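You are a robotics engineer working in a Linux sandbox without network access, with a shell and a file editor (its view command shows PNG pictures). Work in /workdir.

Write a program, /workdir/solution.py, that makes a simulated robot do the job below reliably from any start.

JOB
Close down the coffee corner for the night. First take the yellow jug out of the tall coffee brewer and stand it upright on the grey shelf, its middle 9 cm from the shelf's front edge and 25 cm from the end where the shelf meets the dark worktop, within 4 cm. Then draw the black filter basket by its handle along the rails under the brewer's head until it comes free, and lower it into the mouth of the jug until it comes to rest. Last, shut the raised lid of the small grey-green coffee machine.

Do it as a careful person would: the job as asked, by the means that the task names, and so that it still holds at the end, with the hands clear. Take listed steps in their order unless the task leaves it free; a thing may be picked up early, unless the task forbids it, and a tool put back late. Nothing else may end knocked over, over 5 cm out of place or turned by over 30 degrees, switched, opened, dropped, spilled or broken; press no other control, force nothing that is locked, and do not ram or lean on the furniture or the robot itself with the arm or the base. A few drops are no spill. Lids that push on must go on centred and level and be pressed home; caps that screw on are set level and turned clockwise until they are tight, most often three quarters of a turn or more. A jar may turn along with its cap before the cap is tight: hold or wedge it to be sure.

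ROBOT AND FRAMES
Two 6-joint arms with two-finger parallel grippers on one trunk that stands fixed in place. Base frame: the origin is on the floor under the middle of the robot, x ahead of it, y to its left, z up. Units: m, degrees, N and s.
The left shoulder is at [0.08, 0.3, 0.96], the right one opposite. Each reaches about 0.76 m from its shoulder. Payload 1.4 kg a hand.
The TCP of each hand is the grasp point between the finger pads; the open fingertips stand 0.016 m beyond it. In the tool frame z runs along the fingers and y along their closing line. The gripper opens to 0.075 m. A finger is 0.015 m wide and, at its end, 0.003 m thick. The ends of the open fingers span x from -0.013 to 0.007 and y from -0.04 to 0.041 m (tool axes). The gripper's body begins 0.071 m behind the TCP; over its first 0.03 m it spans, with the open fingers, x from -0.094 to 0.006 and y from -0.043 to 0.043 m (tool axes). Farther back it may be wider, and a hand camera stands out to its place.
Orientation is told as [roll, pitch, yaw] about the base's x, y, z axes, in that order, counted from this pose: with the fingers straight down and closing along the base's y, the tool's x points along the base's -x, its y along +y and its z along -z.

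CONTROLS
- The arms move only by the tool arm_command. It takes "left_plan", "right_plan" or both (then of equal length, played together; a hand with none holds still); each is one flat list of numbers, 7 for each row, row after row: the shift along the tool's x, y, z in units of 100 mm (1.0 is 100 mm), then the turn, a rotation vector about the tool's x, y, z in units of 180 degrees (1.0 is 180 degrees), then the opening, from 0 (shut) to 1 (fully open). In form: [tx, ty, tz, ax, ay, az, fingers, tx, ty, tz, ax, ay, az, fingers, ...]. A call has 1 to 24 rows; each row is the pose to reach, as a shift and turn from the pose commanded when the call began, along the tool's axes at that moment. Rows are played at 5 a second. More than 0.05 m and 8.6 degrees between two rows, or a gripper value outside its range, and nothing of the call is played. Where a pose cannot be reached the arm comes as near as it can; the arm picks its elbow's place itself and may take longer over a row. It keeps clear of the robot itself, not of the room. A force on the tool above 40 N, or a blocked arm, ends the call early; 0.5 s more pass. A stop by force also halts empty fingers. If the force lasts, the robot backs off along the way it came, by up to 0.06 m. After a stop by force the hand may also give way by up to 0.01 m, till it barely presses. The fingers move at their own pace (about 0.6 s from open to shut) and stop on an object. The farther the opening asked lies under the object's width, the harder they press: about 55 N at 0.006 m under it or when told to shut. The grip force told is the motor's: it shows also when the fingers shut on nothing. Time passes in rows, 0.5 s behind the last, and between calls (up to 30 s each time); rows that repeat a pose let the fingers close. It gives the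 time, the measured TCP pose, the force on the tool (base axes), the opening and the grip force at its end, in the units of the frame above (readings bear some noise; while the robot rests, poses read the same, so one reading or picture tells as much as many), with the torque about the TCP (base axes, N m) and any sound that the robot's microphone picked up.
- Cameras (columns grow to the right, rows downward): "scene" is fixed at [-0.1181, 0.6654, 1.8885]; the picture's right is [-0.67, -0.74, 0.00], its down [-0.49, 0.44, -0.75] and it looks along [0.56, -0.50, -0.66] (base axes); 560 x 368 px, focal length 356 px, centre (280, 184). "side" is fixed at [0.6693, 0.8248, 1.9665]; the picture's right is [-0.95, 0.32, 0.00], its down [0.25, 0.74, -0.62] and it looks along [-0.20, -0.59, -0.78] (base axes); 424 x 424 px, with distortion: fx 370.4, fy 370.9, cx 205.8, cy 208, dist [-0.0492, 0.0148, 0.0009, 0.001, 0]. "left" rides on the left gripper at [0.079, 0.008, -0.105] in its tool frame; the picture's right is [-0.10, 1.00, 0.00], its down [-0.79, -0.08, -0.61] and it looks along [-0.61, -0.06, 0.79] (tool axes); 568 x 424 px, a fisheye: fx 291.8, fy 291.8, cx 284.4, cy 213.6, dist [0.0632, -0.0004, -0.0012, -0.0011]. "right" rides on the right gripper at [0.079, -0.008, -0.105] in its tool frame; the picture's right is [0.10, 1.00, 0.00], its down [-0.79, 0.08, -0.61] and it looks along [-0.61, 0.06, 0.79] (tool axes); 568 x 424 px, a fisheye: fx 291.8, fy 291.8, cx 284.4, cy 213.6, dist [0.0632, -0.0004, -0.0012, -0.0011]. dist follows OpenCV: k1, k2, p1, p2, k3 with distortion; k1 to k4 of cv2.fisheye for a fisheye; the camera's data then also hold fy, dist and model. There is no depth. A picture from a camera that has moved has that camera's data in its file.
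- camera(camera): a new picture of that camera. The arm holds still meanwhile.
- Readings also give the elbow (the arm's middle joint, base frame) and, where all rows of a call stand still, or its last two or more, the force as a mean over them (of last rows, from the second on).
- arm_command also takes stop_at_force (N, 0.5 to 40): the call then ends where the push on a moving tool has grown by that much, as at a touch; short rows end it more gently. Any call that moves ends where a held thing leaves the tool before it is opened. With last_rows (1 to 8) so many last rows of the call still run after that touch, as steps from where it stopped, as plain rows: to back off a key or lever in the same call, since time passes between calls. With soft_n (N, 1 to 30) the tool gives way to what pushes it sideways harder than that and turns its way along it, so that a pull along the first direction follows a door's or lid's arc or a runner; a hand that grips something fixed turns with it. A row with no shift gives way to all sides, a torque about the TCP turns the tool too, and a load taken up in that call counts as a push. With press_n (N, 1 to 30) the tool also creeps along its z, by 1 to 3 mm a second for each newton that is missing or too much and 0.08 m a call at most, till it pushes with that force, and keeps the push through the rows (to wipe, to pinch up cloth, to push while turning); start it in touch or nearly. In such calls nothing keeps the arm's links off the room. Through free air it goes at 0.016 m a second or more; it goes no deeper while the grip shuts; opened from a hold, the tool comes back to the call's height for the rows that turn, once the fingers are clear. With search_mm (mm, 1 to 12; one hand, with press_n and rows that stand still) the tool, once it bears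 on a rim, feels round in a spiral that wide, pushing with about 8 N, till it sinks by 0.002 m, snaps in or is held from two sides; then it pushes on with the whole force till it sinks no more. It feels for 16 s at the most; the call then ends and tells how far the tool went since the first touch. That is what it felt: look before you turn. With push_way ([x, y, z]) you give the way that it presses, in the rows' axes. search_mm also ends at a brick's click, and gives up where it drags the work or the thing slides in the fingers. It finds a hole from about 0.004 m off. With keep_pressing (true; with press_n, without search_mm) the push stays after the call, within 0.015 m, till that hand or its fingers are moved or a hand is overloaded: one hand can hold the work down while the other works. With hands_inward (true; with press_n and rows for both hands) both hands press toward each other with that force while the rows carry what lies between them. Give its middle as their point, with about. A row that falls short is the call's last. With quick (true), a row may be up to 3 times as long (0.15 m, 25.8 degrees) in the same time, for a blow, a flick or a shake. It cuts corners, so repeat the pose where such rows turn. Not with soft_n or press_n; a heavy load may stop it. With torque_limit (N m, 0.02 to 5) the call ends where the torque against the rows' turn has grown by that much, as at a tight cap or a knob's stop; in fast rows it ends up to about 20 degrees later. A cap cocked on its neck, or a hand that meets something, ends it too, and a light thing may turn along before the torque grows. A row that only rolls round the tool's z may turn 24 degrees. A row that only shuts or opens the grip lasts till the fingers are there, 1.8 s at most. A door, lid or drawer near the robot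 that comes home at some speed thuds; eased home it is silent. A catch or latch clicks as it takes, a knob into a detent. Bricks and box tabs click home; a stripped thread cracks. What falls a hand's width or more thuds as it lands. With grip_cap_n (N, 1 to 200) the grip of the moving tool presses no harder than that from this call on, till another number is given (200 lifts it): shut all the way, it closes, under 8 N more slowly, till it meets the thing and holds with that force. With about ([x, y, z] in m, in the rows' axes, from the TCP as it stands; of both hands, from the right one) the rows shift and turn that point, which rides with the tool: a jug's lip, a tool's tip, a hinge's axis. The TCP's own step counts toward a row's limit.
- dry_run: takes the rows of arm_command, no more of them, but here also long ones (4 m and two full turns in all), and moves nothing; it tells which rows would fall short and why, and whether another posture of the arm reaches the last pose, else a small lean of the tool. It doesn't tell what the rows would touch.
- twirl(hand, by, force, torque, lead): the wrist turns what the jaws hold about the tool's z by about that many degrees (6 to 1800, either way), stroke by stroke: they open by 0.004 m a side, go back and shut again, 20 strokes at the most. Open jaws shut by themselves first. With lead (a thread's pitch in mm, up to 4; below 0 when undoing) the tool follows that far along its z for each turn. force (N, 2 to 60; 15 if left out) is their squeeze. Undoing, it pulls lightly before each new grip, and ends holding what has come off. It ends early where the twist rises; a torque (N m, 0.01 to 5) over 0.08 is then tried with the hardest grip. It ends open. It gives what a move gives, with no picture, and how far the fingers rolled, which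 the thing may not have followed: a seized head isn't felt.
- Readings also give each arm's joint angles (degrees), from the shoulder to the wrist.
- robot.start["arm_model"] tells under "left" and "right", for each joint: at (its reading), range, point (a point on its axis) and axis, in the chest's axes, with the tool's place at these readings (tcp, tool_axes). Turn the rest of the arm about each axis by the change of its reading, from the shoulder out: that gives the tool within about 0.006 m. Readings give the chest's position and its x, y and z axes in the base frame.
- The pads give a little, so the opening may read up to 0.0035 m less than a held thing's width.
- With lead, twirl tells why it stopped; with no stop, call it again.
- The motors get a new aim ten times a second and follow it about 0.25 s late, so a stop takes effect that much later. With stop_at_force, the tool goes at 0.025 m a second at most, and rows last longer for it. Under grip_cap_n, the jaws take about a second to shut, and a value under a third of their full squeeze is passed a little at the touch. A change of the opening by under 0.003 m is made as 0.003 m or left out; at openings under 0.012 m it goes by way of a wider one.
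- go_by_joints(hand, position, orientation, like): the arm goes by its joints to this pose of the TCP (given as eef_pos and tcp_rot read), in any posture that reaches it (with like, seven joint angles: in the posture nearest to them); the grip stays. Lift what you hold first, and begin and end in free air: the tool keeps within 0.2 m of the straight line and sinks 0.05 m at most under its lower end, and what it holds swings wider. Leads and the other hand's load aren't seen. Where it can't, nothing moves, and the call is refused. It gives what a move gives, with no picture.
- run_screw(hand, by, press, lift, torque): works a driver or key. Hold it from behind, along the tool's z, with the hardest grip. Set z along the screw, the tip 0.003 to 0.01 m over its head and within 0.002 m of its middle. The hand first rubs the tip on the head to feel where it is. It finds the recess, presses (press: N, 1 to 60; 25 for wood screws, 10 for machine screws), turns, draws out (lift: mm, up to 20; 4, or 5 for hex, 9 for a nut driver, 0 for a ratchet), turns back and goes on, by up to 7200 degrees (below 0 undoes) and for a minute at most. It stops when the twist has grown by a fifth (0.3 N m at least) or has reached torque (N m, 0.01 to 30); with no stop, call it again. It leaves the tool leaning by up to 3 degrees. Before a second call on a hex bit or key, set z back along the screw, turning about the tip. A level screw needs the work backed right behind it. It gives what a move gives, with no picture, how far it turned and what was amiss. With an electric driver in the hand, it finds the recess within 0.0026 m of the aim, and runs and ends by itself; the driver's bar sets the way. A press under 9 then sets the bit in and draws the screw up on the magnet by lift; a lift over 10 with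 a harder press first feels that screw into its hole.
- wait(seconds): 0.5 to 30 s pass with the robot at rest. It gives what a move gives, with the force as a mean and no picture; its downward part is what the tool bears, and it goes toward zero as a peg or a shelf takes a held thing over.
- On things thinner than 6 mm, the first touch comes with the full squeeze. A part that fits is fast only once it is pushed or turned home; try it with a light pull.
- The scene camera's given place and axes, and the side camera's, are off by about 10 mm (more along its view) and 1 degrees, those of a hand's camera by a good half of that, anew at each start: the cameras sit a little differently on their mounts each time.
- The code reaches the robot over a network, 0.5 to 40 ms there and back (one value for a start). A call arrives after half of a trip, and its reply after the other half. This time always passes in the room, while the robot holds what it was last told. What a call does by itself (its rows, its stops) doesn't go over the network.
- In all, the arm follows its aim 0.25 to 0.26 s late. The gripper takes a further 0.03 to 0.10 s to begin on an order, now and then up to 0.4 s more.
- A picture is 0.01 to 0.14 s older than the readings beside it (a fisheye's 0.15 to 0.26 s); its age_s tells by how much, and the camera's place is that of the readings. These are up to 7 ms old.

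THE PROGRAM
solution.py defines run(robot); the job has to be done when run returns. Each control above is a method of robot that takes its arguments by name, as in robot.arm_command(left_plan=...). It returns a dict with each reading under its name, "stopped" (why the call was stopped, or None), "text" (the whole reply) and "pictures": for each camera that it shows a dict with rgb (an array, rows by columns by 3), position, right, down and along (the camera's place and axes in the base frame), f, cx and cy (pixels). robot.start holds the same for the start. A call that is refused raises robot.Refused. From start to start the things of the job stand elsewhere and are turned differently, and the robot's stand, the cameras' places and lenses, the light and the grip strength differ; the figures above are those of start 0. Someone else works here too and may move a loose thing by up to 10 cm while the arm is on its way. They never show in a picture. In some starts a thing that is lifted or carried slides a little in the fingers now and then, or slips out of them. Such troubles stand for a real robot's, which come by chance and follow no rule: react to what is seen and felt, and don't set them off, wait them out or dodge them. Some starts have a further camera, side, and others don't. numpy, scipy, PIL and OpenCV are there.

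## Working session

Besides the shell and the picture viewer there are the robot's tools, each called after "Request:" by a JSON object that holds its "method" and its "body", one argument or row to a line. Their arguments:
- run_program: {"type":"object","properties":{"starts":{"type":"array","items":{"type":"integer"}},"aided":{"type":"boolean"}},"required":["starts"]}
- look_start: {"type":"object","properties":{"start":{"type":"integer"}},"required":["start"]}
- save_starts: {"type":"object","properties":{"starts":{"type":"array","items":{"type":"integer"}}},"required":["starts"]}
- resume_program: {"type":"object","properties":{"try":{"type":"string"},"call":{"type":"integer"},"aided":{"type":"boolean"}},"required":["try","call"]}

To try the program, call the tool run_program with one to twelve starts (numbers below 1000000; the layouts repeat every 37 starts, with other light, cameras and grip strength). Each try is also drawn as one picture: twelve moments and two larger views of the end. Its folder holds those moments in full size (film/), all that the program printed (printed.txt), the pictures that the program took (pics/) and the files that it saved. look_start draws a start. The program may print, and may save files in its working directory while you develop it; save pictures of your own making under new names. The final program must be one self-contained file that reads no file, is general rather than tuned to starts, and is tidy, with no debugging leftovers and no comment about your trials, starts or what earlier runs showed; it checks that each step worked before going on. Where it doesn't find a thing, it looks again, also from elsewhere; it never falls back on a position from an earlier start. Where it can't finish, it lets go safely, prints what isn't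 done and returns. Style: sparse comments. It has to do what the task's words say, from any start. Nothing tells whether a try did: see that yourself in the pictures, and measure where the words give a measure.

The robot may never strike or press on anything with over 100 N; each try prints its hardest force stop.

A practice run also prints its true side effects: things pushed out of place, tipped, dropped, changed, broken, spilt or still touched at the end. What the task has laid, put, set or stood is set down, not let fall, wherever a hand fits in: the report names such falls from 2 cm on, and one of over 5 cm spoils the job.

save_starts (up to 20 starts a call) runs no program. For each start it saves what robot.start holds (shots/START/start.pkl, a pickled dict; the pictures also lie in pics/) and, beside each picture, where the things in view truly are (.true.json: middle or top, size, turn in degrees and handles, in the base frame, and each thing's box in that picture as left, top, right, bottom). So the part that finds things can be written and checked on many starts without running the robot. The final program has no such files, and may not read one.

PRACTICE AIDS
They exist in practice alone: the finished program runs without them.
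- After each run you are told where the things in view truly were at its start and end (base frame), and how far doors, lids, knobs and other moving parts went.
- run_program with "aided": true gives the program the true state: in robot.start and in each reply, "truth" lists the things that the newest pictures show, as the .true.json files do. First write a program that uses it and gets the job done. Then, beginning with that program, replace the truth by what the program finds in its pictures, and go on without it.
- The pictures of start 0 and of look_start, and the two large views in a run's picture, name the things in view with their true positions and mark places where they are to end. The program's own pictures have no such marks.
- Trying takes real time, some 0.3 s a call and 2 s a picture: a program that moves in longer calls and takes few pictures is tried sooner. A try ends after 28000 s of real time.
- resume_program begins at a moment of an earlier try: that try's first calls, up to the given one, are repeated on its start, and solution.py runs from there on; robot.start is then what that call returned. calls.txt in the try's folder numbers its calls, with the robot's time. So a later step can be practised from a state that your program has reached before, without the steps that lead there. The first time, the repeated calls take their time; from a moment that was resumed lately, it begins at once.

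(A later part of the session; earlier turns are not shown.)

```bash
cd /workdir; ls; ls src dev runs; wc -l src/*; cat dev/mk.sh; cat dev/hook.py; cat dev/dbg.py; cat dev/p3.py
```

```text
dev
pics
runs
shots
solution.py
src
start0
dev:
ba.py
ba0.py
cam.py
data.py
dbg.py
err1.py
ex1.py
ex2.py
ex3.py
fit1.py
fit2.py
g.log
grip0.py
grip1.py
gripm.py
hook.py
hs.py
js.py
kin.py
lay.py
m.png
m2.png
mk.sh
mm.py
mont.py
mot.py
p1.py
p2.py
p3.py
scn.py
show.py
st1.py
st2.py
t1.py
t2.py
t3.py
t4.py
tab.py
trk.py
v1.pkl
v2.pkl
z.png
z0.png
z1.png
z2.png
z3.png
zoom.py

runs:
002_start1
004_start1
005_start12
005_start9
006_start9
007_start12
007_start26
007_start9
008_start9
009_start9
010_start26
010_start9
011_start9
012_start9
013_start9
014_start0
014_start101
014_start102
014_start16
014_start18
014_start21
014_start3
014_start9

src:
a_geo.py
b_see.py
c_hand.py
d_plan.py
e_job.py
  269 src/a_geo.py
  413 src/b_see.py
   97 src/c_hand.py
  155 src/d_plan.py
  266 src/e_job.py
 1200 total
#!/bin/bash
cd /workdir
cat src/a_geo.py src/b_see.py src/c_hand.py src/d_plan.py src/e_job.py dev/dbg.py "$@" dev/hook.py | grep -v '^from [a-e]_[a-z]* import' > solution.py
python -c "import ast;ast.parse(open('solution.py').read())"
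import time,traceback
_run=run
KEEP=True
def _wrap(cls,name,after=None,before=None):
    f=getattr(cls,name)
    def g(s,*a,**k):
        if before: before(s,*a,**k)
        try: r=f(s,*a,**k)
        except Setback as e:
            if cls is Job: print('  !!',name,e)
            raise
        if after: after(s,r,*a,**k)
        return r
    setattr(cls,name,g)
def _lagtell(h,r,way,**k):
    w=getattr(h,'_want',None);h._want=None
    tell(h,('err '+str(np.round(1000*(h.T[:3,3]-w[:3,3]),1))+' %.1f'%gap(h.T,w)[1]) if w is not None else 'trim')
_wrap(Hand,'command',_lagtell)
_wrap(Hand,'move',before=lambda h,*w,**k:setattr(h,'_want',w[-1]))
_wrap(Hand,'set_grip',lambda h,r,o:tell(h,'grip %.3f'%o))
def _al(h,r,view,shape,*a):
    print(h.robot.n,'align',h.name,round(r[0],2),offs(h))
    if KEEP: keep(h.robot,'al_'+h.name,r[1],(shape,np.eye(4),'grey'),hand=h.T,reading=h.reading)
_wrap(Hand,'align',_al)
def _lk(h,r):
    if KEEP: keep(h.robot,'lk_'+h.name,r,hand=h.T,reading=h.reading,load=h.load and h.load.frame,opening=h.opening,mount=h.mount,origin=h.origin)
_wrap(Hand,'look',_lk)
_fit=fit_jug
def fit_jug(view,jug,spread,loop,about=None):
    q,J=_fit(view,jug,spread,loop,about);print(SPY.n,'  fit',round(q,2),jstr(J),true_jug(SPY) if 'yellow coffee jug' in SPY.truth else '')
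    if KEEP: cv2.imwrite(f'v{SPY.n:03d}_jug.jpg',drawn(view,[(jug_shape(loop),J,'gold')]))
    return q,J
def _gd(h,g,F):
    T=F@g.way[-1];return f"{h.name} {'rim' if len(g.way)==3 else 'bar'} az,dip {ang(T)} roll {T[2,1]:.1f} G {g.way[-1][:3,3]}"
_wrap(Job,'plan_jug',lambda j,r:print('PLAN',_gd(r[0],r[1],j.jug),'->',jstr(r[2][-1])))
_wrap(Job,'plan_basket',lambda j,r:print('PLAN basket',_gd(r[0],r[1],j.basket),'->',jstr(r[3][-1])))
_wrap(Job,'survey',lambda j,r:print('SURVEY',jstr(j.jug)))
for _n in [n for n in vars(Job) if n[0]!='_' and n in('take','set_down','let_go','move_jug','move_basket','shut_lid','park','get_bearings','feel_jug','feel_basket','refit_jug')]:
    _wrap(Job,_n,before=lambda j,*a,_n=_n,**k:print('--',_n,'t',SPY.last.get('time_s')))
def _save(j,*a,**k):
    for h in j.hands: h.robot=None
    pickle.dump([[{k:(tuple(v) if isinstance(v,Load) else v) for k,v in vars(h).items()} for h in j.hands],{k:v for k,v in vars(j).items() if k not in('hands','busy','robot')},j.busy and j.busy.name],open(f'state{SPY.n:03d}.pkl','wb'))
    for h in j.hands: h.robot=SPY
for _n in('move_jug','move_basket','shut_lid'): _wrap(Job,_n,before=_save)
def restore(path):
    hs,d,busy=pickle.load(open('/workdir/runs/'+path,'rb'));j=Job.__new__(Job);vars(j).update(d);j.hands=[];j.robot=SPY
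    for v in hs:
        h=Hand.__new__(Hand);vars(h).update(v);h.robot=SPY;h.load=h.load and Load(*h.load);j.hands.append(h)
    j.busy=next((h for h in j.hands if h.name==busy),None);SPY.n=int(path[-7:-4]);return j
def run(robot):
    global SPY
    SPY=Spy(robot)
    try: (globals().get('test') or _run)(SPY)
    except Exception: traceback.print_exc(file=__import__('sys').stdout)
import pickle
np.set_printoptions(precision=3,suppress=True,linewidth=160)
class Spy:
    def __init__(s,robot): s.r=robot;s.start=robot.start;s.Refused=robot.Refused;s.truth={};s.n=0;s.last=robot.start;s.note(robot.start)
    def note(s,r):
        for t in r.get('truth',None) or []: s.truth[t['name']]=t
        if 'left_eef_pos' in r: s.last=r
    def __getattr__(s,k):
        def f(**kw):
            r=getattr(s.r,k)(**kw);s.note(r);s.n+=1
            if r.get('stopped') or 'out of reach' in r['text']: print('  STOP',s.n,r.get('stopped'),'|',r['text'].split('time_s')[0][:300])
            if 'sound' in r['text'] or 'heard' in r['text']: print('  SOUND',s.n,[l for l in r['text'].split('\n') if 'sound' in l or 'heard' in l])
            return r
        return f
def ang(T): return np.round([bearing(T[:3,2]),-np.degrees(np.arcsin(T[2,2]))],1)
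def tell(h,tag=''):
    print(h.robot.n,tag,h.name,'p',h.T[:3,3],'az,dip',ang(h.T),'lag',np.round(1000*(h.reading[:3,3]-h.aim[:3,3]),1),'F',h.force,'tq',h.robot.last[h.name+'_ft_torque'],'open',h.opening,h.robot.last[h.name+'_grasp_force'])
def offs(h): return f'shift {np.round(1000*h.shift,1)} turn {np.round(Rotation.from_matrix(h.turn).as_rotvec(degrees=True),1)}'
def jstr(J): return f'{J[:3,3]} yaw {bearing(J[:3,0]):.1f} tilt {tilt(J):.1f} toward {bearing(J[:3,2]):.0f}'
def true_origin(robot): return np.array(robot.truth['coffee pad machine']['centre'])-[0.207,-0.588,0.135]
def true_jug(robot):
    j=robot.truth['yellow coffee jug'];c=np.array(j['centre'])-.026*heading(j['yaw'])-true_origin(robot)-.095*Z
    return f"truth {c} yaw {j['yaw']} tilt {j['tilt']}"
def drawn(view,shapes,k=2):
    im=cv2.resize((255*(view.rgb[...,::-1]/255.)**.7).astype(np.uint8),None,fx=k,fy=k,interpolation=cv2.INTER_CUBIC)
    for shape,frame,image in shapes:
        P,uv,nn,sh=shape.seen(view.within(frame))
        if not len(P): continue
        off,w=find_edges(getattr(view,image),uv,nn,sh,2)
        for u,n,o,ww in zip(uv*k,nn,off,w):
            t=np.array([-n[1],n[0]])*1.5*k
            cv2.line(im,tuple((u-t).astype(int)),tuple((u+t).astype(int)),(0,255,0) if ww>.3 and abs(o)<1 else (0,0,255),1,cv2.LINE_AA)
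    cs,_=cv2.findContours(view.blind,cv2.RETR_LIST,cv2.CHAIN_APPROX_SIMPLE);cv2.drawContours(im,[c*k for c in cs],-1,(255,128,0),1)
    return im[::-1,::-1].copy() if view.fisheye else im
def keep(robot,tag,view,*shapes,**extra):
    cv2.imwrite(f'v{robot.n:03d}_{tag}.jpg',drawn(view,shapes))
    pickle.dump(dict(rgb=view.rgb,T=view.T,blind=np.packbits(view.blind),focal=view.focal,centre=view.centre,dist=view.dist,fisheye=view.fisheye,truth=robot.truth,**extra),open(f'v{robot.n:03d}_{tag}.pkl','wb'))
def test(robot):
    global FORCES
    FORCES=(6,9,12,15,18,21,24,27,30)
    j=Job(robot);j.get_bearings()
    p=j.press
    def press(h,T,F): p(h,T,F);tell(h,f'F {F} {h.clicked}')
    j.press=press
    j.shut_lid()
```

```bash
cd /workdir; cat src/a_geo.py; cat src/b_see.py
```

```text
"""Closes down the coffee corner: jug onto the shelf, filter basket into the jug, pad machine's lid shut.

Room coordinates have the base's axes and start at the shelf's top front corner next to the dark worktop.
"""
import copy
import itertools
from collections import namedtuple

import cv2
import numpy as np
from scipy.spatial import KDTree
from scipy.spatial.transform import Rotation

X, Y, Z = np.eye(3)
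DOWN = np.diag([-1.0, 1, -1])

SHELF_HEIGHT = 0.9
WALL_Y, BREWER_Y, MACHINE_Y = -0.961, -0.805, -0.588
PLATE_Z = 0.028
JUG_R, JUG_WALL, JUG_H = 0.0665, 0.004, 0.19
LOOP_R, LOOP_LOW, LOOP_HIGH, BAR_R = 0.109, 0.045, 0.165, 0.0075
JUG_GOAL = np.array([0.09, -0.25, 0])
BASKET_HOME = np.array([0.129, BREWER_Y, 0.401])
HINGE, TAB_EDGE = np.array([0.225, MACHINE_Y, 0.285]), np.array([-0.162, 0, 0.017])
UPPER_ARM, FOREARM, WRIST_LINK, HAND_LENGTH, HAND_OFFSET = 0.264, 0.2523, 0.0739, 0.1665, 0.0438
FULL_OPENING = 0.075


Load = namedtuple('Load', 'name frame balls middle weight')
Grip = namedtuple('Grip', 'way opening width merit')


class Setback(Exception):
    """A step has not worked; it may be tried again."""


def norm(v):
    return np.linalg.norm(v, axis=-1)


def unit(v):
    return v / (norm(v)[..., None] + 1e-12)


def dot(a, b):
    return np.sum(a * b, -1)


def wrap(degrees):
    return (degrees + 180) % 360 - 180


def rot(axis, degrees):
    return Rotation.from_rotvec(np.radians(degrees) * axis).as_matrix()


def heading(degrees):
    return rot(Z, degrees)[:, 0]


def bearing(v):
    return np.degrees(np.arctan2(v[..., 1], v[..., 0]))


def pose(p=(0, 0, 0), R=np.eye(3)):
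    T = np.eye(4)
    T[:3, :3], T[:3, 3] = R, p
    return T


def tool(p, azimuth, dip, roll=0):
    return pose(p, rot(Z, azimuth) @ rot(Y, dip - 90) @ DOWN @ rot(Z, roll))


def shifted(T, v):
    return pose(v) @ T


def backed(T, distance):
    return T @ pose(-distance * Z)


def carry(T, points):
    return points @ T[:3, :3].T + T[:3, 3]


def inverse(T):
    return np.linalg.inv(T)


def gap(A, B):
    turn = Rotation.from_matrix(A[:3, :3].T @ B[:3, :3]).magnitude()
    return norm(A[:3, 3] - B[:3, 3]), np.degrees(turn)


def tilt(T):
    return np.degrees(np.arccos(np.clip(T[2, 2], -1, 1)))


def between(way, step=0.02, turn=5):
    """The poses along straight lines through the given ones, the first left out."""
    poses = []
    for A, B in zip(way, way[1:]):
        distance, angle = gap(A, B)
        count = max(1, int(np.ceil(max(distance / step, angle / turn))))
        share = np.arange(1, count + 1)[:, None] / count
        spin = Rotation.from_matrix(A[:3, :3].T @ B[:3, :3]).as_rotvec()
        T = np.tile(np.eye(4), (count, 1, 1))
        T[:, :3, :3] = A[:3, :3] @ Rotation.from_rotvec(share * spin).as_matrix()
        T[:, :3, 3] = A[:3, 3] + share * (B[:3, 3] - A[:3, 3])
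        poses.append(T)
    return np.concatenate(poses)


def posture(base, T):
    """For many tool poses: the room left to the arm's limits (mm or degrees) and where its joints lie."""
    p, x, z = T[:, :3, 3], T[:, :3, 0], T[:, :3, 2]
    wrist = p - HAND_OFFSET * x - HAND_LENGTH * z
    out = unit((wrist - base) * [1, 1, 0])
    across = np.cross(Z, out)
    link = unit(z - dot(z, across)[:, None] * across)
    knuckle = wrist - WRIST_LINK * link
    shoulder = base + 0.02 * out
    far, high = dot(knuckle - shoulder, out), knuckle[:, 2] - base[2]
    stretch = np.hypot(far, high)
    bend = np.arccos(np.clip((stretch ** 2 - UPPER_ARM ** 2 - FOREARM ** 2) / (2 * UPPER_ARM * FOREARM), -1, 1))
    rise = np.arctan2(high, far) + np.arctan2(FOREARM * np.sin(bend), UPPER_ARM + FOREARM * np.cos(bend))
    under = np.cross(across, link)
    pitch = wrap(np.degrees(rise - bend - np.arctan2(link[:, 2], dot(link, out))) - 13.8)
    yaw = np.degrees(np.arcsin(np.clip(dot(z, across), -1, 1)))
    roll = np.degrees(np.arctan2(dot(x, np.cross(z, under)), dot(x, under)))
    room = np.min([(UPPER_ARM + FOREARM - stretch) * 1000, 178 - np.degrees(rise), 161 - np.degrees(bend),
                   88 - abs(pitch), 88 - abs(yaw), 118 - abs(roll), (dot(wrist - base, out) - 0.035) * 500], 0)
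    elbow = shoulder + UPPER_ARM * (np.cos(rise)[:, None] * out + np.sin(rise)[:, None] * Z)
    return room, dict(shoulder=shoulder, elbow=elbow, knuckle=knuckle, wrist=wrist, link=link, across=across, up=-under)


def braced(base, T, load):
    """The poses to command so that the arm sags to the given ones under a load."""
    j, raised = posture(base, T)[1], T.copy()
    weight_at = (T @ load.frame @ [*load.middle, 1])[:, :3]
    joints = [(T[:, :3, 2], 'wrist', 10), (j['up'], 'wrist', 10), (j['across'], 'knuckle', 40), (j['across'], 'elbow', 80), (j['across'], 'shoulder', 80)]
    for axis, name, stiffness in joints:
        torque = dot(axis, np.cross(weight_at - j[name], load.weight * Z))
        spin = Rotation.from_rotvec(axis * torque[:, None] / stiffness)
        raised[:, :3, :3], raised[:, :3, 3] = spin.as_matrix() @ raised[:, :3, :3], j[name] + spin.apply(raised[:, :3, 3] - j[name])
    return raised


def beads(a, b, count, radius):
    return np.c_[np.linspace(a, b, count), np.full(count, radius)]


def finger_balls(opening):
    parts = []
    for sign in (1, -1):
        def at(x, y, z):
            return x, sign * (opening / 2 + y), z
        parts += [beads(at(0.005, 0.001, 0.015), at(0.005, 0.001, -0.05), 9, 0.0015),
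                  beads(at(-0.008, 0.001, 0.015), at(-0.046, 0.001, -0.042), 7, 0.0015),
                  beads(at(0.005, 0.005, -0.015), at(0.005, 0.02, -0.052), 5, 0.002)]
    return np.concatenate(parts)


def palm_balls(opening):
    parts = [beads((-0.044, 0, -0.095), (-0.044, 0, -0.17), 4, 0.031), beads((-0.082, 0, -0.08), (-0.082, 0, -0.088), 2, 0.014),
             beads((0.02, 0, -0.11), (0.06, 0, -0.11), 3, 0.008), beads((0.088, -0.006, -0.11), (0.088, 0.006, -0.11), 2, 0.02)]
    for y, z in [(0, -0.067), (0.02, -0.067), (0.037, -0.067), (opening / 2 + 0.016, -0.058)]:
        parts += [beads((0, sign * y, z), (-0.088, sign * y, z), 6, 0.007) for sign in {1, -1 if y else 1}]
    return np.concatenate(parts)


def placed(T, balls):
    centres = np.einsum('nij,mj->nmi', T[:, :3, :3], balls[:, :3]) + T[:, None, :3, 3]
    return np.concatenate([centres, np.broadcast_to(balls[:, 3:], centres.shape[:2] + (1,))], -1)


def arm_balls(joints):
    j, balls = joints, []
    for a, b, count, radius in (('shoulder', 'elbow', 5, 0.045), ('elbow', 'knuckle', 8, 0.04), ('knuckle', 'wrist', 3, 0.034)):
        balls += [(j[a] + share * (j[b] - j[a]), radius) for share in np.linspace(0, 1, count, endpoint=False)]
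    balls.append((j['wrist'] + 0.062 * j['up'], 0.036))
    for angle in np.arange(10) * np.pi / 5:
        balls.append((j['wrist'] + 0.089 * j['up'] + 0.028 * (np.cos(angle) * j['link'] + np.sin(angle) * j['across']), 0.008))
    return np.stack([np.c_[centre, np.full(len(centre), radius)] for centre, radius in balls], 1)


def jug_load(grip):
    parts = [beads((LOOP_R, 0, LOOP_LOW), (LOOP_R, 0, LOOP_HIGH), 5, BAR_R)]
    for angle in range(0, 360, 20):
        side = (JUG_R - 0.008) * heading(angle)
        parts.append(beads(side + 0.008 * Z, side + (JUG_H - 0.008) * Z, 4, 0.008))
    return Load('jug', inverse(grip), np.concatenate(parts), (0.005, 0, 0.08), 3.1)


def basket_load(grip):
    parts = [beads((-0.04, y, 0.006), (0.04, y, 0.006), 3, 0.008) for y in (-0.08, 0.08)]
    for angle in range(0, 360, 30):
        parts.append(beads(0.022 * heading(angle) - 0.063 * Z, 0.057 * heading(angle) + 0.007 * Z, 3, 0.008))
    return Load('basket', inverse(grip), np.concatenate(parts), (-0.02, 0, -0.02), 2.2)


def to_box(P, lo, hi):
    return np.sqrt(sum((P[..., k] - np.clip(P[..., k], lo[k], hi[k])) ** 2 for k in range(3)))


def to_drum(P, x, y, z0, z1, r0, r1):
    height = np.clip(P[..., 2], z0, z1)
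    side = np.hypot(P[..., 0] - x, P[..., 1] - y) - r0 - (r1 - r0) * (height - z0) / (z1 - z0)
    return np.hypot(np.maximum(side, 0), P[..., 2] - height)


def to_jug_wall(P):
    return np.hypot(np.hypot(P[..., 0], P[..., 1]) - JUG_R + JUG_WALL / 2, P[..., 2] - np.clip(P[..., 2], 0, JUG_H)) - JUG_WALL / 2


def to_jug_loop(P):
    bars = [to_box(P, (JUG_R, 0, z), (LOOP_R, 0, z)) for z in (LOOP_LOW, LOOP_HIGH)]
    return np.min(bars + [to_box(P, (LOOP_R, 0, LOOP_LOW), (LOOP_R, 0, LOOP_HIGH))], 0) - BAR_R


def to_jug(P):
    return np.minimum(to_jug_wall(P), to_jug_loop(P))


def to_basket(P):
    return np.min([to_drum(P, 0, 0, -0.071, 0.015, 0.03, 0.065), to_box(P, (-0.151, -0.011, -0.01), (0, 0.011, 0.01)),
                   to_box(P, (-0.045, -0.088, 0), (0.045, 0.088, 0.012))], 0)


def to_lid(P):
    return np.minimum(to_box(P, (-0.142, -0.067, 0), (0.016, 0.067, 0.018)), to_box(P, (-0.16, -0.02, -0.015), (-0.14, 0.02, 0.012)))


def centred(y, x0, x1, half, z0, z1):
    return (x0, y - half, z0), (x1, y + half, z1)


FLOORS = [((0, WALL_Y, -0.9), (0.41, 0, 0)), ((-0.21, 0, -0.9), (0.41, 1, 0)), centred(BREWER_Y, 0.027, 0.38, 0.098, 0, PLATE_Z)]
BLOCKS = [((0.008, -1.5, -0.9), (1, WALL_Y, 1.5)),
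          ((0.012, WALL_Y, 0.05), (0.12, -0.95, 0.14)), ((0.048, WALL_Y, 0.01), (0.092, -0.925, 0.125)),
          centred(BREWER_Y, 0.22, 0.38, 0.099, 0, 0.45), centred(BREWER_Y, 0.027, 0.38, 0.101, 0.43, 0.56),
          centred(BREWER_Y + 0.085, 0.049, 0.22, 0.015, 0.4, 0.43), centred(BREWER_Y - 0.085, 0.049, 0.22, 0.015, 0.4, 0.43),
          centred(BREWER_Y - 0.062, 0.018, 0.03, 0.012, 0.48, 0.504),
          centred(MACHINE_Y, 0.08, 0.35, 0.069, 0.165, 0.268), centred(MACHINE_Y, 0.071, 0.08, 0.012, 0.188, 0.212),
          centred(MACHINE_Y, 0.19, 0.35, 0.069, 0, 0.27), centred(MACHINE_Y, 0.067, 0.35, 0.075, 0, 0.022),
          centred(MACHINE_Y, 0.1, 0.17, 0.025, 0.14, 0.17)]
DRUMS = [(0.275, -0.407, 0, 0.41, 0.076, 0.076), (0.173, -0.461, 0.08, 0.27, 0.015, 0.015), (0.325, -0.27, 0, 0.255, 0.053, 0.053)]


def to_floors(P):
    return np.min([to_box(P, *box) for box in FLOORS], 0)


def to_furniture(P):
    distance, near = np.full(P.shape[:-1], 0.1), P[..., 0] > -0.09
    Q = np.asfortranarray(P[near])
    distance[near] = np.min([to_box(Q, *box) for box in BLOCKS] + [to_drum(Q, *drum) for drum in DRUMS], 0)
    return distance


def lid_pose(angle):
    return pose(HINGE, rot(Y, angle))


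def clearance(balls, distance, frame=np.eye(4)):
    return (distance(carry(inverse(frame), balls[..., :3])) - balls[..., 3]).min(-1)


from a_geo import *


class Camera:
    def __init__(self, picture, T=None):
        self.rgb = np.asarray(picture['rgb'])
        self.focal = np.array([picture['f'], picture.get('fy', picture['f'])])
        self.centre = np.array([picture['cx'], picture['cy']])
        self.fisheye = picture.get('model') == 'fisheye'
        self.dist = np.array(picture.get('dist', [0] * 5), float)
        axes = Rotation.from_matrix(np.array([picture['right'], picture['down'], picture['along']]).T).as_matrix()
        self.T = pose(picture['position'], axes) if T is None else T
        self.blind = np.zeros(self.rgb.shape[:2], np.uint8)
        red, green, blue = cv2.split(cv2.GaussianBlur(self.rgb.astype(np.float32), (0, 0), 0.7))
        self.grey = (red + green + blue) / 3
        self.gold = np.maximum(np.minimum(red, 1.5 * green) - 1.6 * blue, 0)
        self.yellow = np.clip((self.gold / (red + 25) - 0.25) / 0.2, 0, 1)

    @property
    def eye(self):
        return self.T[:3, 3]

    def at(self, T):
        other = copy.copy(self)
        other.T = T
        return other

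    def within(self, frame):
        return self.at(inverse(frame) @ self.T)

    def nudged(self, step, about):
        return self.at(pose(about + step[:3], Rotation.from_rotvec(step[3:]).as_matrix()) @ pose(-about) @ self.T)

    def project(self, points):
        q, k = (points - self.eye) @ self.T[:3, :3], self.dist
        if self.fisheye:
            r = np.hypot(q[..., 0], q[..., 1]) + 1e-12
            angle = np.arctan2(r, q[..., 2])
            a2 = np.minimum(angle, 1.4) ** 2
            xy = q[..., :2] * (angle * (1 + a2 * (k[0] + a2 * (k[1] + a2 * (k[2] + a2 * k[3])))) / r)[..., None]
        else:
            x, y = np.moveaxis(q[..., :2] / np.maximum(q[..., 2:], 1e-3), -1, 0)
            r2 = np.minimum(x * x + y * y, 1.5)
            g = 1 + r2 * (k[0] + r2 * (k[1] + r2 * k[4]))
            xy = np.stack([x * g + 2 * k[2] * x * y + k[3] * (r2 + 2 * x * x), y * g + k[2] * (r2 + 2 * y * y) + 2 * k[3] * x * y], -1)
        return xy * self.focal + self.centre

    def pick(self, image, uv):
        return image[np.clip(uv[..., 1], 0, image.shape[0] - 1).astype(int), np.clip(uv[..., 0], 0, image.shape[1] - 1).astype(int)]

    def shows(self, uv):
        return np.all((uv > 3) & (uv < np.array(self.blind.shape[::-1]) - 4), -1) & (self.pick(self.blind, uv) == 0)

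    def blot(self, corners):
        """Takes a convex body out of what the picture is trusted for."""
        share = np.linspace(0, 1, 7)[:, None, None, None]
        points = (corners[:, None] * share + corners[None] * (1 - share)).reshape(-1, 3)
        points = points[unit(points - self.eye) @ self.T[:3, 2] > 0.1]
        if len(points):
            hull = cv2.convexHull(self.project(points).astype(np.int32))
            self.blind = self.blind.copy()
            cv2.fillConvexPoly(self.blind, hull, 1)
            cv2.polylines(self.blind, [hull], True, 1, 8)

    def sensitivity(self, points, about):
        uv = self.project(points)
        return np.stack([(self.nudged(1e-4 * e, about).project(points) - uv) / 1e-4 for e in np.eye(6)], -1)


class Shape:
    """Edges to look for in a picture, with the solids that hide them. Shade is 1 for light, -1 for dark, 0 for either.

    Of a plain shape, which is all of one colour, only the silhouette counts.
    """
    CORNER, MARK, LEFT, RIGHT = range(4)

    def __init__(self, step, plain=False):
        self.step, self.plain, self.edges, self.boxes, self.drums = step, plain, np.zeros((0, 15)), [], []

    def add(self, points, along, a, b, radius, shade, kind):
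        columns = [np.broadcast_to(v, points.shape) for v in (points, along, a, b)]
        self.edges = np.r_[self.edges, np.column_stack(columns + [np.broadcast_to(v, len(points)) for v in (radius, shade, kind)])]

    def shares(self, length):
        count = max(2, round(length / self.step))
        return (np.arange(count) + 0.5) / count

    def line(self, p, q, a, shade, b=None, radius=0, sparse=1):
        p, q = np.array(p, float), np.array(q, float)
        points = p + (q - p) * self.shares(norm(q - p) / sparse)[:, None]
        self.add(points, unit(q - p), a, a if b is None else b, radius, shade, self.MARK if b is None else self.CORNER)

    def rod(self, p, q, radius, shade):
        points = p + np.subtract(q, p) * self.shares(norm(np.subtract(q, p)))[:, None]
        for kind in (self.LEFT, self.RIGHT):
            self.add(points, unit(np.subtract(q, p)), 0, 0, radius, shade, kind)

    def block(self, lo, hi, frame=np.eye(4), inset=0.0015):
< truncated lines 368-414 >
...re and shades."""
        core, along, a, b = np.split(self.edges[:, :12], 4, 1)
        radius, shade, kind = self.edges[:, 12:].T
        ray, curved = core - camera.eye, kind >= self.LEFT
        out = unit(np.cross(along, ray))
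        out *= np.where(curved, np.where(kind == self.LEFT, 1, -1), np.sign(dot(out, a + b)))[:, None]
        flat = ray - dot(ray, along)[:, None] * along
        lean = np.clip(radius / (norm(flat) + 1e-9), 0, 0.9)[:, None]
        out = out * np.sqrt(1 - lean ** 2) - unit(flat) * lean
        points, along = core + radius[:, None] * out, along + (curved * a[:, 0])[:, None] * out
        uv = camera.project(points)
        tangent = camera.project(points + 0.002 * along) - uv
        normal = unit(tangent[:, ::-1] * [-1, 1])
        normal *= np.sign(dot(normal, camera.project(points + 0.002 * out) - uv))[:, None]
        good = (kind != self.CORNER) | ((dot(out, a) > 0) & (dot(out, b) > 0))
        good &= camera.shows(uv) & (unit(ray) @ camera.T[:3, 2] > 0.3) & (norm(tangent) * norm(ray) > 0.0005 * camera.focal[0])
        good[good] = ~self.hidden(camera.eye, points[good])
        return points[good], uv[good], normal[good], shade[good]


def find_edges(image, uv, normal, shade, reach):
    """Along each normal, how far off the likeliest edge is and how clear it is."""
    steps = np.arange(-reach - 2, reach + 3)
    profile = 0
    for aside in (-1.5, 0, 1.5):
        grid = (uv[:, None] + steps[:, None] * normal[:, None] + aside * normal[:, None, ::-1] * [-1, 1] - 0.5).astype(np.float32)
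        profile = profile + cv2.remap(image, grid[..., 0], grid[..., 1], cv2.INTER_LINEAR, borderMode=cv2.BORDER_REPLICATE) / 3
    drop = profile[:, :-2] - profile[:, 2:]
    drop = np.where(shade[:, None] == 0, abs(drop), drop * shade[:, None])
    contrast = drop[:, 1:-1] / (profile[:, 2:-2] + 25)
    peak = (drop[:, 1:-1] >= drop[:, :-2]) & (drop[:, 1:-1] > drop[:, 2:])
    score = np.where(peak, np.tanh(contrast / 0.25), 0) * np.exp(-0.5 * (steps[2:-2] / (0.8 * reach)) ** 2)
    row, best = np.arange(len(uv)), score.argmax(1)
    a, b, c = (drop[row, best + k] for k in range(3))
    offset = steps[best + 2] + np.clip(0.5 * (a - c) / np.minimum(a - 2 * b + c, -1e-6), -0.5, 0.5)
    return offset, np.where(score[row, best] > 0, np.clip((contrast[row, best] - 0.04) / 0.16, 0, 1), 0)


def edge_maps(image, blur):
    gx, gy = cv2.Sobel(image, cv2.CV_32F, 1, 0) / 4, cv2.Sobel(image, cv2.CV_32F, 0, 1) / 4
    slope = np.hypot(gx, gy) + 1e-6
    strength, maps = np.clip((slope / (image + 25) - 0.04) / 0.2, 0, 1), []
    for angle in np.arange(16) * np.pi / 8:
        facing = np.clip((-gx * float(np.cos(angle)) - gy * float(np.sin(angle))) / slope, 0, 1)
        thick = cv2.dilate(strength * np.where(facing > 0.6, facing, 0) ** 12, np.ones((blur, blur), np.uint8))
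        maps.append(cv2.GaussianBlur(thick, (0, 0), blur / 2 + 0.3))
    maps = np.array(maps)
    return np.concatenate([maps, np.maximum(maps[:8], maps[8:])])


def edge_support(maps, uv, normal, shade):
    k = np.round(bearing(normal) / 22.5).astype(int)
    k = np.where(shade == 0, 16 + k % 8, (k + 8 * (shade < 0)) % 16)
    u, v = np.clip(uv[..., 0], 0, maps.shape[2] - 1).astype(int), np.clip(uv[..., 1], 0, maps.shape[1] - 1).astype(int)
    return maps[k, v, u].mean(-1)


def snap(shape, camera, image, spread, about, step=np.zeros(6), reaches=(6, 4, 3, 2, 2)):
    """Moves the camera till the shape's outline lies on the image's edges; gives the match (0 to 1) and the camera."""
    for reach in reaches:
        moved = camera.nudged(step, about)
        points, uv, normal, shade = shape.seen(moved)
        if len(points) < 12:
            return 0, camera
        offset, weight = find_edges(image, uv, normal, shade, reach)
        J, change = np.einsum('ni,nij->nj', normal, moved.sensitivity(points, about + step[:3])), np.zeros(6)
        for _ in range(5):
            w = 0.25 * weight / (1 + ((offset - J @ change) / (0.3 * reach)) ** 2)
            change = np.linalg.solve(J.T @ (J * w[:, None]) + np.diag(spread ** -2), J.T @ (w * offset) - step / spread ** 2)
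        step = step + change
    return np.mean(weight * np.exp(-0.5 * ((offset - J @ change) / 0.8) ** 2)), camera.nudged(step, about)


def locate(shape, camera, image, spread, about, tries=4):
    """As snap, after a search through the given spread of shifts and turns."""
    spread, outline = np.array(spread, float), shape.seen(camera)
    if len(outline[0]) < 20:
        return 0, camera
    points, uv, normal, shade = (column[::len(column) // 250 + 1] for column in outline)
    J, random = camera.sensitivity(points, about), np.random.default_rng(0)
    metric = np.einsum('nia,nib->ab', J, J) / len(points)
    steps = np.r_[np.zeros((1, 6)), 1.3 * spread * random.normal(size=(6000, 6))]
    maps = {blur: edge_maps(image, blur) for blur in (9, 5, 3)}
    for blur, keep in ((9, 150), (9, 100), (5, 60), (5, 40), (3, 40)):
        moved = uv + (steps @ J.reshape(-1, 6).T).reshape(len(steps), -1, 2)
        best = steps[np.argsort(0.002 * dot(steps / spread, steps / spread) - edge_support(maps[blur], moved, normal, shade))[:keep]]
        scatter = np.linalg.cholesky(inverse(metric * 6 / blur ** 2 + np.diag((0.7 * spread) ** -2)))
        steps = np.repeat(best, 2000 // keep, 0)
        steps = np.r_[best, steps + random.normal(size=steps.shape) @ scatter.T]
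    starts = []
    for step in best:
        if all((step - other) @ metric @ (step - other) > 9 for other in starts):
            starts.append(step)
    return max((snap(shape, camera, image, spread, about, step) for step in starts[:tries]), key=lambda fit: fit[0])


def corner_shape(lid=None, basket=True, jug=None):
    s, b, m = Shape(0.012), BREWER_Y, MACHINE_Y
    s.line((0.409, WALL_Y, 0.599), (0.409, 1, 0.599), Z, -1, sparse=3)
    s.line((0.015, WALL_Y, 0.599), (0.409, WALL_Y, 0.599), Z, -1, sparse=2)
    s.line((0.015, WALL_Y, 0), (0.015, WALL_Y, 0.599), -X, -1, sparse=2)
    s.block((0, -1.46, -1), (0.5, WALL_Y, 2), inset=0.003)
    s.line((0, 0, 0), (0.409, 0, 0), -Y, -1)
    s.line((0, WALL_Y, 0), (0, 0, 0), Z, 0, sparse=2)
    s.line((0, WALL_Y, -0.017), (0, 0, -0.017), -Z, 0, sparse=2)

    s.box(*centred(b, 0.0276, 0.38, 0.0978, 0, 0.029), -1, 0.004)
    s.box(*centred(b, 0.221, 0.38, 0.0984, 0.029, 0.43), 1, 0.003)
    s.box(*centred(b, 0.0357, 0.38, 0.0988, 0.43, 0.4483), 0, 0.002)
    s.box(*centred(b, 0.049, 0.38, 0.1009, 0.4483, 0.5447), 0, 0.003)
    s.box(*centred(b, 0.0297, 0.049, 0.1, 0.453, 0.5437), -1, 0.005)
    s.block(*centred(b, 0.036, 0.38, 0.1, 0.44, 0.555))
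    s.line((0.0357, b - 0.099, 0.43), (0.0357, b + 0.099, 0.43), -Z, 1)
    s.line((0.0357, b - 0.099, 0.4483), (0.0357, b + 0.099, 0.4483), Z, 1)
    s.ring((0.021, b - 0.062, 0.492), 0.011, X, 1)
    for sign in (1, -1):
        s.box(*centred(b + sign * 0.0847, 0.05, 0.221, 0.0148, 0.4033, 0.4035), 0)
        s.line((0.05, b + sign * 0.07, 0.4033), (0.05, b + sign * 0.0994, 0.4033), -Z, 1)
        s.line((0.05, b + sign * 0.0994, 0.4033), (0.05, b + sign * 0.0994, 0.43), sign * Y, 1)
        s.line((0.0746, m + sign * 0.0579, 0.0213), (0.186, m + sign * 0.0579, 0.0213), sign * Y, -1)
        s.line((0.19, m + sign * 0.0519, 0.03), (0.19, m + sign * 0.0519, 0.165), sign * Y, -1)
    if basket:
        s.drum(0.129, b, 0.33, 0.4, 0.0297, 0.0588, -1, foot=True)
        s.block((-0.151, -0.011, -0.01), (0, 0.011, 0.01), pose(BASKET_HOME), 0)

    s.box(*centred(m, 0.0816, 0.2118, 0.0689, 0.1653, 0.2537), 1, 0.012)
    s.box(*centred(m, 0.19, 0.2605, 0.0681, 0.02, 0.2684), 1, 0.012)
    s.box(*centred(m, 0.0692, 0.35, 0.0744, 0, 0.0196), 1, 0.007)
    s.line((0.19, m - 0.052, 0.0297), (0.19, m + 0.052, 0.0297), -Z, -1)
    s.ring((0.073, m, 0.2), 0.0116, X, 1)
    if lid is not None:
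        s.box((-0.1417, -0.0671, 0), (0.0163, 0.0671, 0.0181), -1, 0.007, lid_pose(lid))

    x, y = DRUMS[0][:2]
    s.drum(x, y, 0, 0.0237, 0.0753, 0.0753, -1, foot=True)
    s.drum(x, y, 0.0237, 0.2644, 0.075, 0.075, 0)
    s.drum(x, y, 0.2644, 0.338, 0.0753, 0.0753, -1)
    s.drum(x, y, 0.338, 0.3677, 0.0753, 0.046, -1)
    s.drum(x, y, 0.3677, 0.4057, 0.0346, 0.0346, -1, top=True, radius=0.006)
    s.ring((x, y, 0.0237), 0.0753, Z, -1, facing=Z)
    s.ring((x, y, 0.2644), 0.0753, Z, -1, facing=-Z)
    s.drum(*DRUMS[2][:2], 0, 0.2537, 0.0514, 0.0514, 1, foot=True, top=True)
    if jug is not None:
        s.drums.append((*jug[:2, 3], jug[2, 3], jug[2, 3] + JUG_H, JUG_R + 0.006, JUG_R + 0.006))
    return s


def finger_shape(side, opening):
    s = Shape(0.003)
    for sign in (1, -1):
        def at(x, y, z):
            return x, sign * (y + opening / 2) + 0.001, z
        plated = sign == side
        wide, knee, heel = (0.021, -0.0515, -0.0683) if plated else (0.023, -0.0545, -0.0624)
        outer = [at(0.0058, 0.0016, 0.016), at(0.0074, 0.0059, -0.0146), at(0.0074, wide, knee), at(0.0074, wide, heel)]
        inner = [at(0.0058, 0, 0.016), at(-0.0088, 0, 0.0155), at(-0.0473, 0, -0.0416)]
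        for points, out in ((outer, sign * Y), (inner, -sign * Y - X)):
            for p, q in zip(points, points[1:]):
                s.line(p, q, out, -1)
        if plated:
            s.line(at(0.0074, -0.016, -0.0643), at(0.0074, -0.03, -0.0643), Z, -1)
        else:
            s.line(at(0.0074, wide, heel), at(-0.0176, wide, heel), -Z, -1)
    return s


def hand_parts(side, opening):
    """Convex parts of a gripper, as corners in its tool frame."""
    middle = [(0.007, 0.0065, -0.015), (-0.028, 0, -0.015), (0.007, 0, -0.015)]
    tip = [(0.007, 0, 0.016), (0.007, 0.002, 0.016), (-0.009, 0, 0.016), (-0.009, 0.002, 0.016)]
    root = [(0.007, 0.022, -0.052), (0.007, 0.022, -0.07), (0.007, 0, -0.07), (-0.06, 0, -0.06), (-0.06, 0.022, -0.07)]
    carriage = list(itertools.product((0.008, -0.02), (-0.038, 0.022), (-0.064, -0.08)))
    parts = [(np.array(part) + opening / 2 * Y) * [1, sign, 1] for sign in (1, -1) for part in (middle + tip, middle + root)]
    return parts + [(np.array(carriage) + opening / 2 * Y) * [1, side, 1],
                    np.array(list(itertools.product((0.008, -0.09), (-0.046, 0.046), (-0.072, -0.11))))]


def camera_mount(picture, side, opening):
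    """Where a hand's camera really sits, from the outline of the fingers in its picture."""
    along = unit(np.array([-0.609, -0.06 * side, 0.791]))
    down = unit(np.cross(along, [-0.098 * side, 0.995, 0]))
    camera = Camera(picture, pose((0.079, 0.008 * side, -0.105), np.array([np.cross(down, along), down, along]).T))
    match, fitted = locate(finger_shape(side, opening), camera, camera.grey, [0.005] * 3 + [0.009] * 3, camera.eye)
    return match, fitted.T


def find_corner(camera, around, span):
    """The match, and the room's origin in the base frame as this camera sees it."""
    shape, steps = corner_shape(lid=60), np.arange(-span, span + 0.001, 0.015)
    origins = around + np.array(list(itertools.product(steps[abs(steps) < 0.16], steps, [0])))
    points, _, normal, shade = shape.seen(camera.within(pose(around)))
    support = edge_support(edge_maps(camera.grey, 9), camera.project(points + origins[:, None]), normal, shade)
    starts = []
    for origin in origins[np.argsort(-support)]:
        if len(starts) < 3 and all(norm(origin - other) > 0.04 for other in starts):
            starts.append(origin)
    middle, fits = np.array([0.1, -0.65, 0.2]), []
    for origin in starts:
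        view = camera.within(pose(origin))
        match, view = locate(shape, view, view.grey, [0.015] * 3 + [0.03 if view.fisheye else 0.015] * 3, view.eye, 2)
        fits.append((match, carry(camera.T @ inverse(view.T), middle) - middle))
    return max(fits, key=lambda fit: fit[0])


def jug_shape(loop):
    s = Shape(0.005, plain=True)
    s.drum(0, 0, 0.01, JUG_H, JUG_R, JUG_R, 1, top=True, radius=0.001)
    s.ring((0, 0, 0.008), JUG_R, Z, 1, -Z, 0.008)
    if loop:
        s.rod((LOOP_R, 0, LOOP_LOW + 0.01), (LOOP_R, 0, LOOP_HIGH - 0.01), BAR_R, 1)
        for z in (LOOP_LOW, LOOP_HIGH):
            s.rod((JUG_R + 0.003, 0, z), (LOOP_R - 0.01, 0, z), BAR_R, 1)
    return s


def ground(points):
    on_plate = (abs(points[..., 1] - BREWER_Y) < 0.1) & (points[..., 0] > 0.027)
    return PLATE_Z * on_plate


def spot_jug(view, around, span):
    """The likeliest place of the standing jug near a given one, and how clearly it shows there."""
    steps = np.arange(-span, span + 0.001, 0.006)
    feet = around + np.array(list(itertools.product(steps[abs(steps) < 0.16], steps, [0])))
    feet[:, 2] = ground(feet)
    feet = feet[feet[:, 0] > 0]
    away = unit((feet - view.eye) * [1, 1, 0])
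    lean = np.clip(JUG_R / norm((feet - view.eye)[:, :2]), 0, 0.9)[:, None]
    probes = [(feet - JUG_R * away, -Z), (feet + JUG_H * Z + np.sign(view.eye[2] - JUG_H - feet[:, 2:]) * JUG_R * away, Z)] * 2
    for sign, height in itertools.product((1, -1), (0.03, 0.08, 0.13, 0.18)):
        out = sign * np.cross(Z, away) * np.sqrt(1 - lean ** 2) - lean * away
        probes.append((feet + JUG_R * out + height * Z, out))
    score = 0
    for (edge, out), depth in itertools.product(probes, (0.007, 0.018)):
        inner, outer = view.project(edge - depth * out), view.project(edge + depth * out)
        usable = view.shows(inner) & view.shows(outer)
        score = score + usable * view.pick(view.yellow, inner) * (1 - view.pick(view.yellow, outer)) / (2 * len(probes))
    return score.max(), feet[score.argmax()]


def fit_jug(view, jug, spread, loop, about=None):
    """The match, and the jug's pose with its outline laid on the yellow's edge."""
    about = JUG_H / 2 * Z if about is None else about
    match, fitted = locate(jug_shape(loop), view.within(jug), view.gold, spread, about, 2)
    return match, view.T @ inverse(fitted.T)


YAWS = np.arange(-180, 180, 3)


def loop_votes(view, jug, room):
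    """For each turn of the jug about its axis, how well the handle would fit the yellow beside the body."""
    loop = np.r_[np.linspace((LOOP_R, 0, LOOP_LOW + 0.005), (LOOP_R, 0, LOOP_HIGH - 0.005), 8),
                 [(x, 0, z) for x in (0.08, 0.09, 0.1) for z in (LOOP_LOW, LOOP_HIGH)]]
    points = carry(jug, np.array([loop @ rot(Z, yaw).T for yaw in YAWS]))
    body, eye = Shape(1, plain=True), view.within(jug).eye
    body.drums.append((0, 0, -0.003, JUG_H + 0.003, JUG_R + 0.003, JUG_R + 0.003))
    uv = view.project(points)
    beside = ~body.hidden(eye, carry(inverse(jug), points))
    usable = beside & view.shows(uv) & ~room.hidden(view.eye, points)
    return np.sum(usable * (2 * view.pick(view.yellow, uv) - 1), 1)


def loop_bearing(votes):
    """Where the handle points: the middle of the best turns, which span the far side if it is hidden."""
    smooth = np.convolve(np.pad(votes, 2, 'wrap'), np.ones(5) / 5, 'valid')
    best = smooth > smooth.max() - 0.5
    runs = [np.cumprod(np.roll(best, -first)).sum() for first in range(len(YAWS))]
    return YAWS[np.argmax(runs)] + 1.5 * (max(runs) - 1)
```

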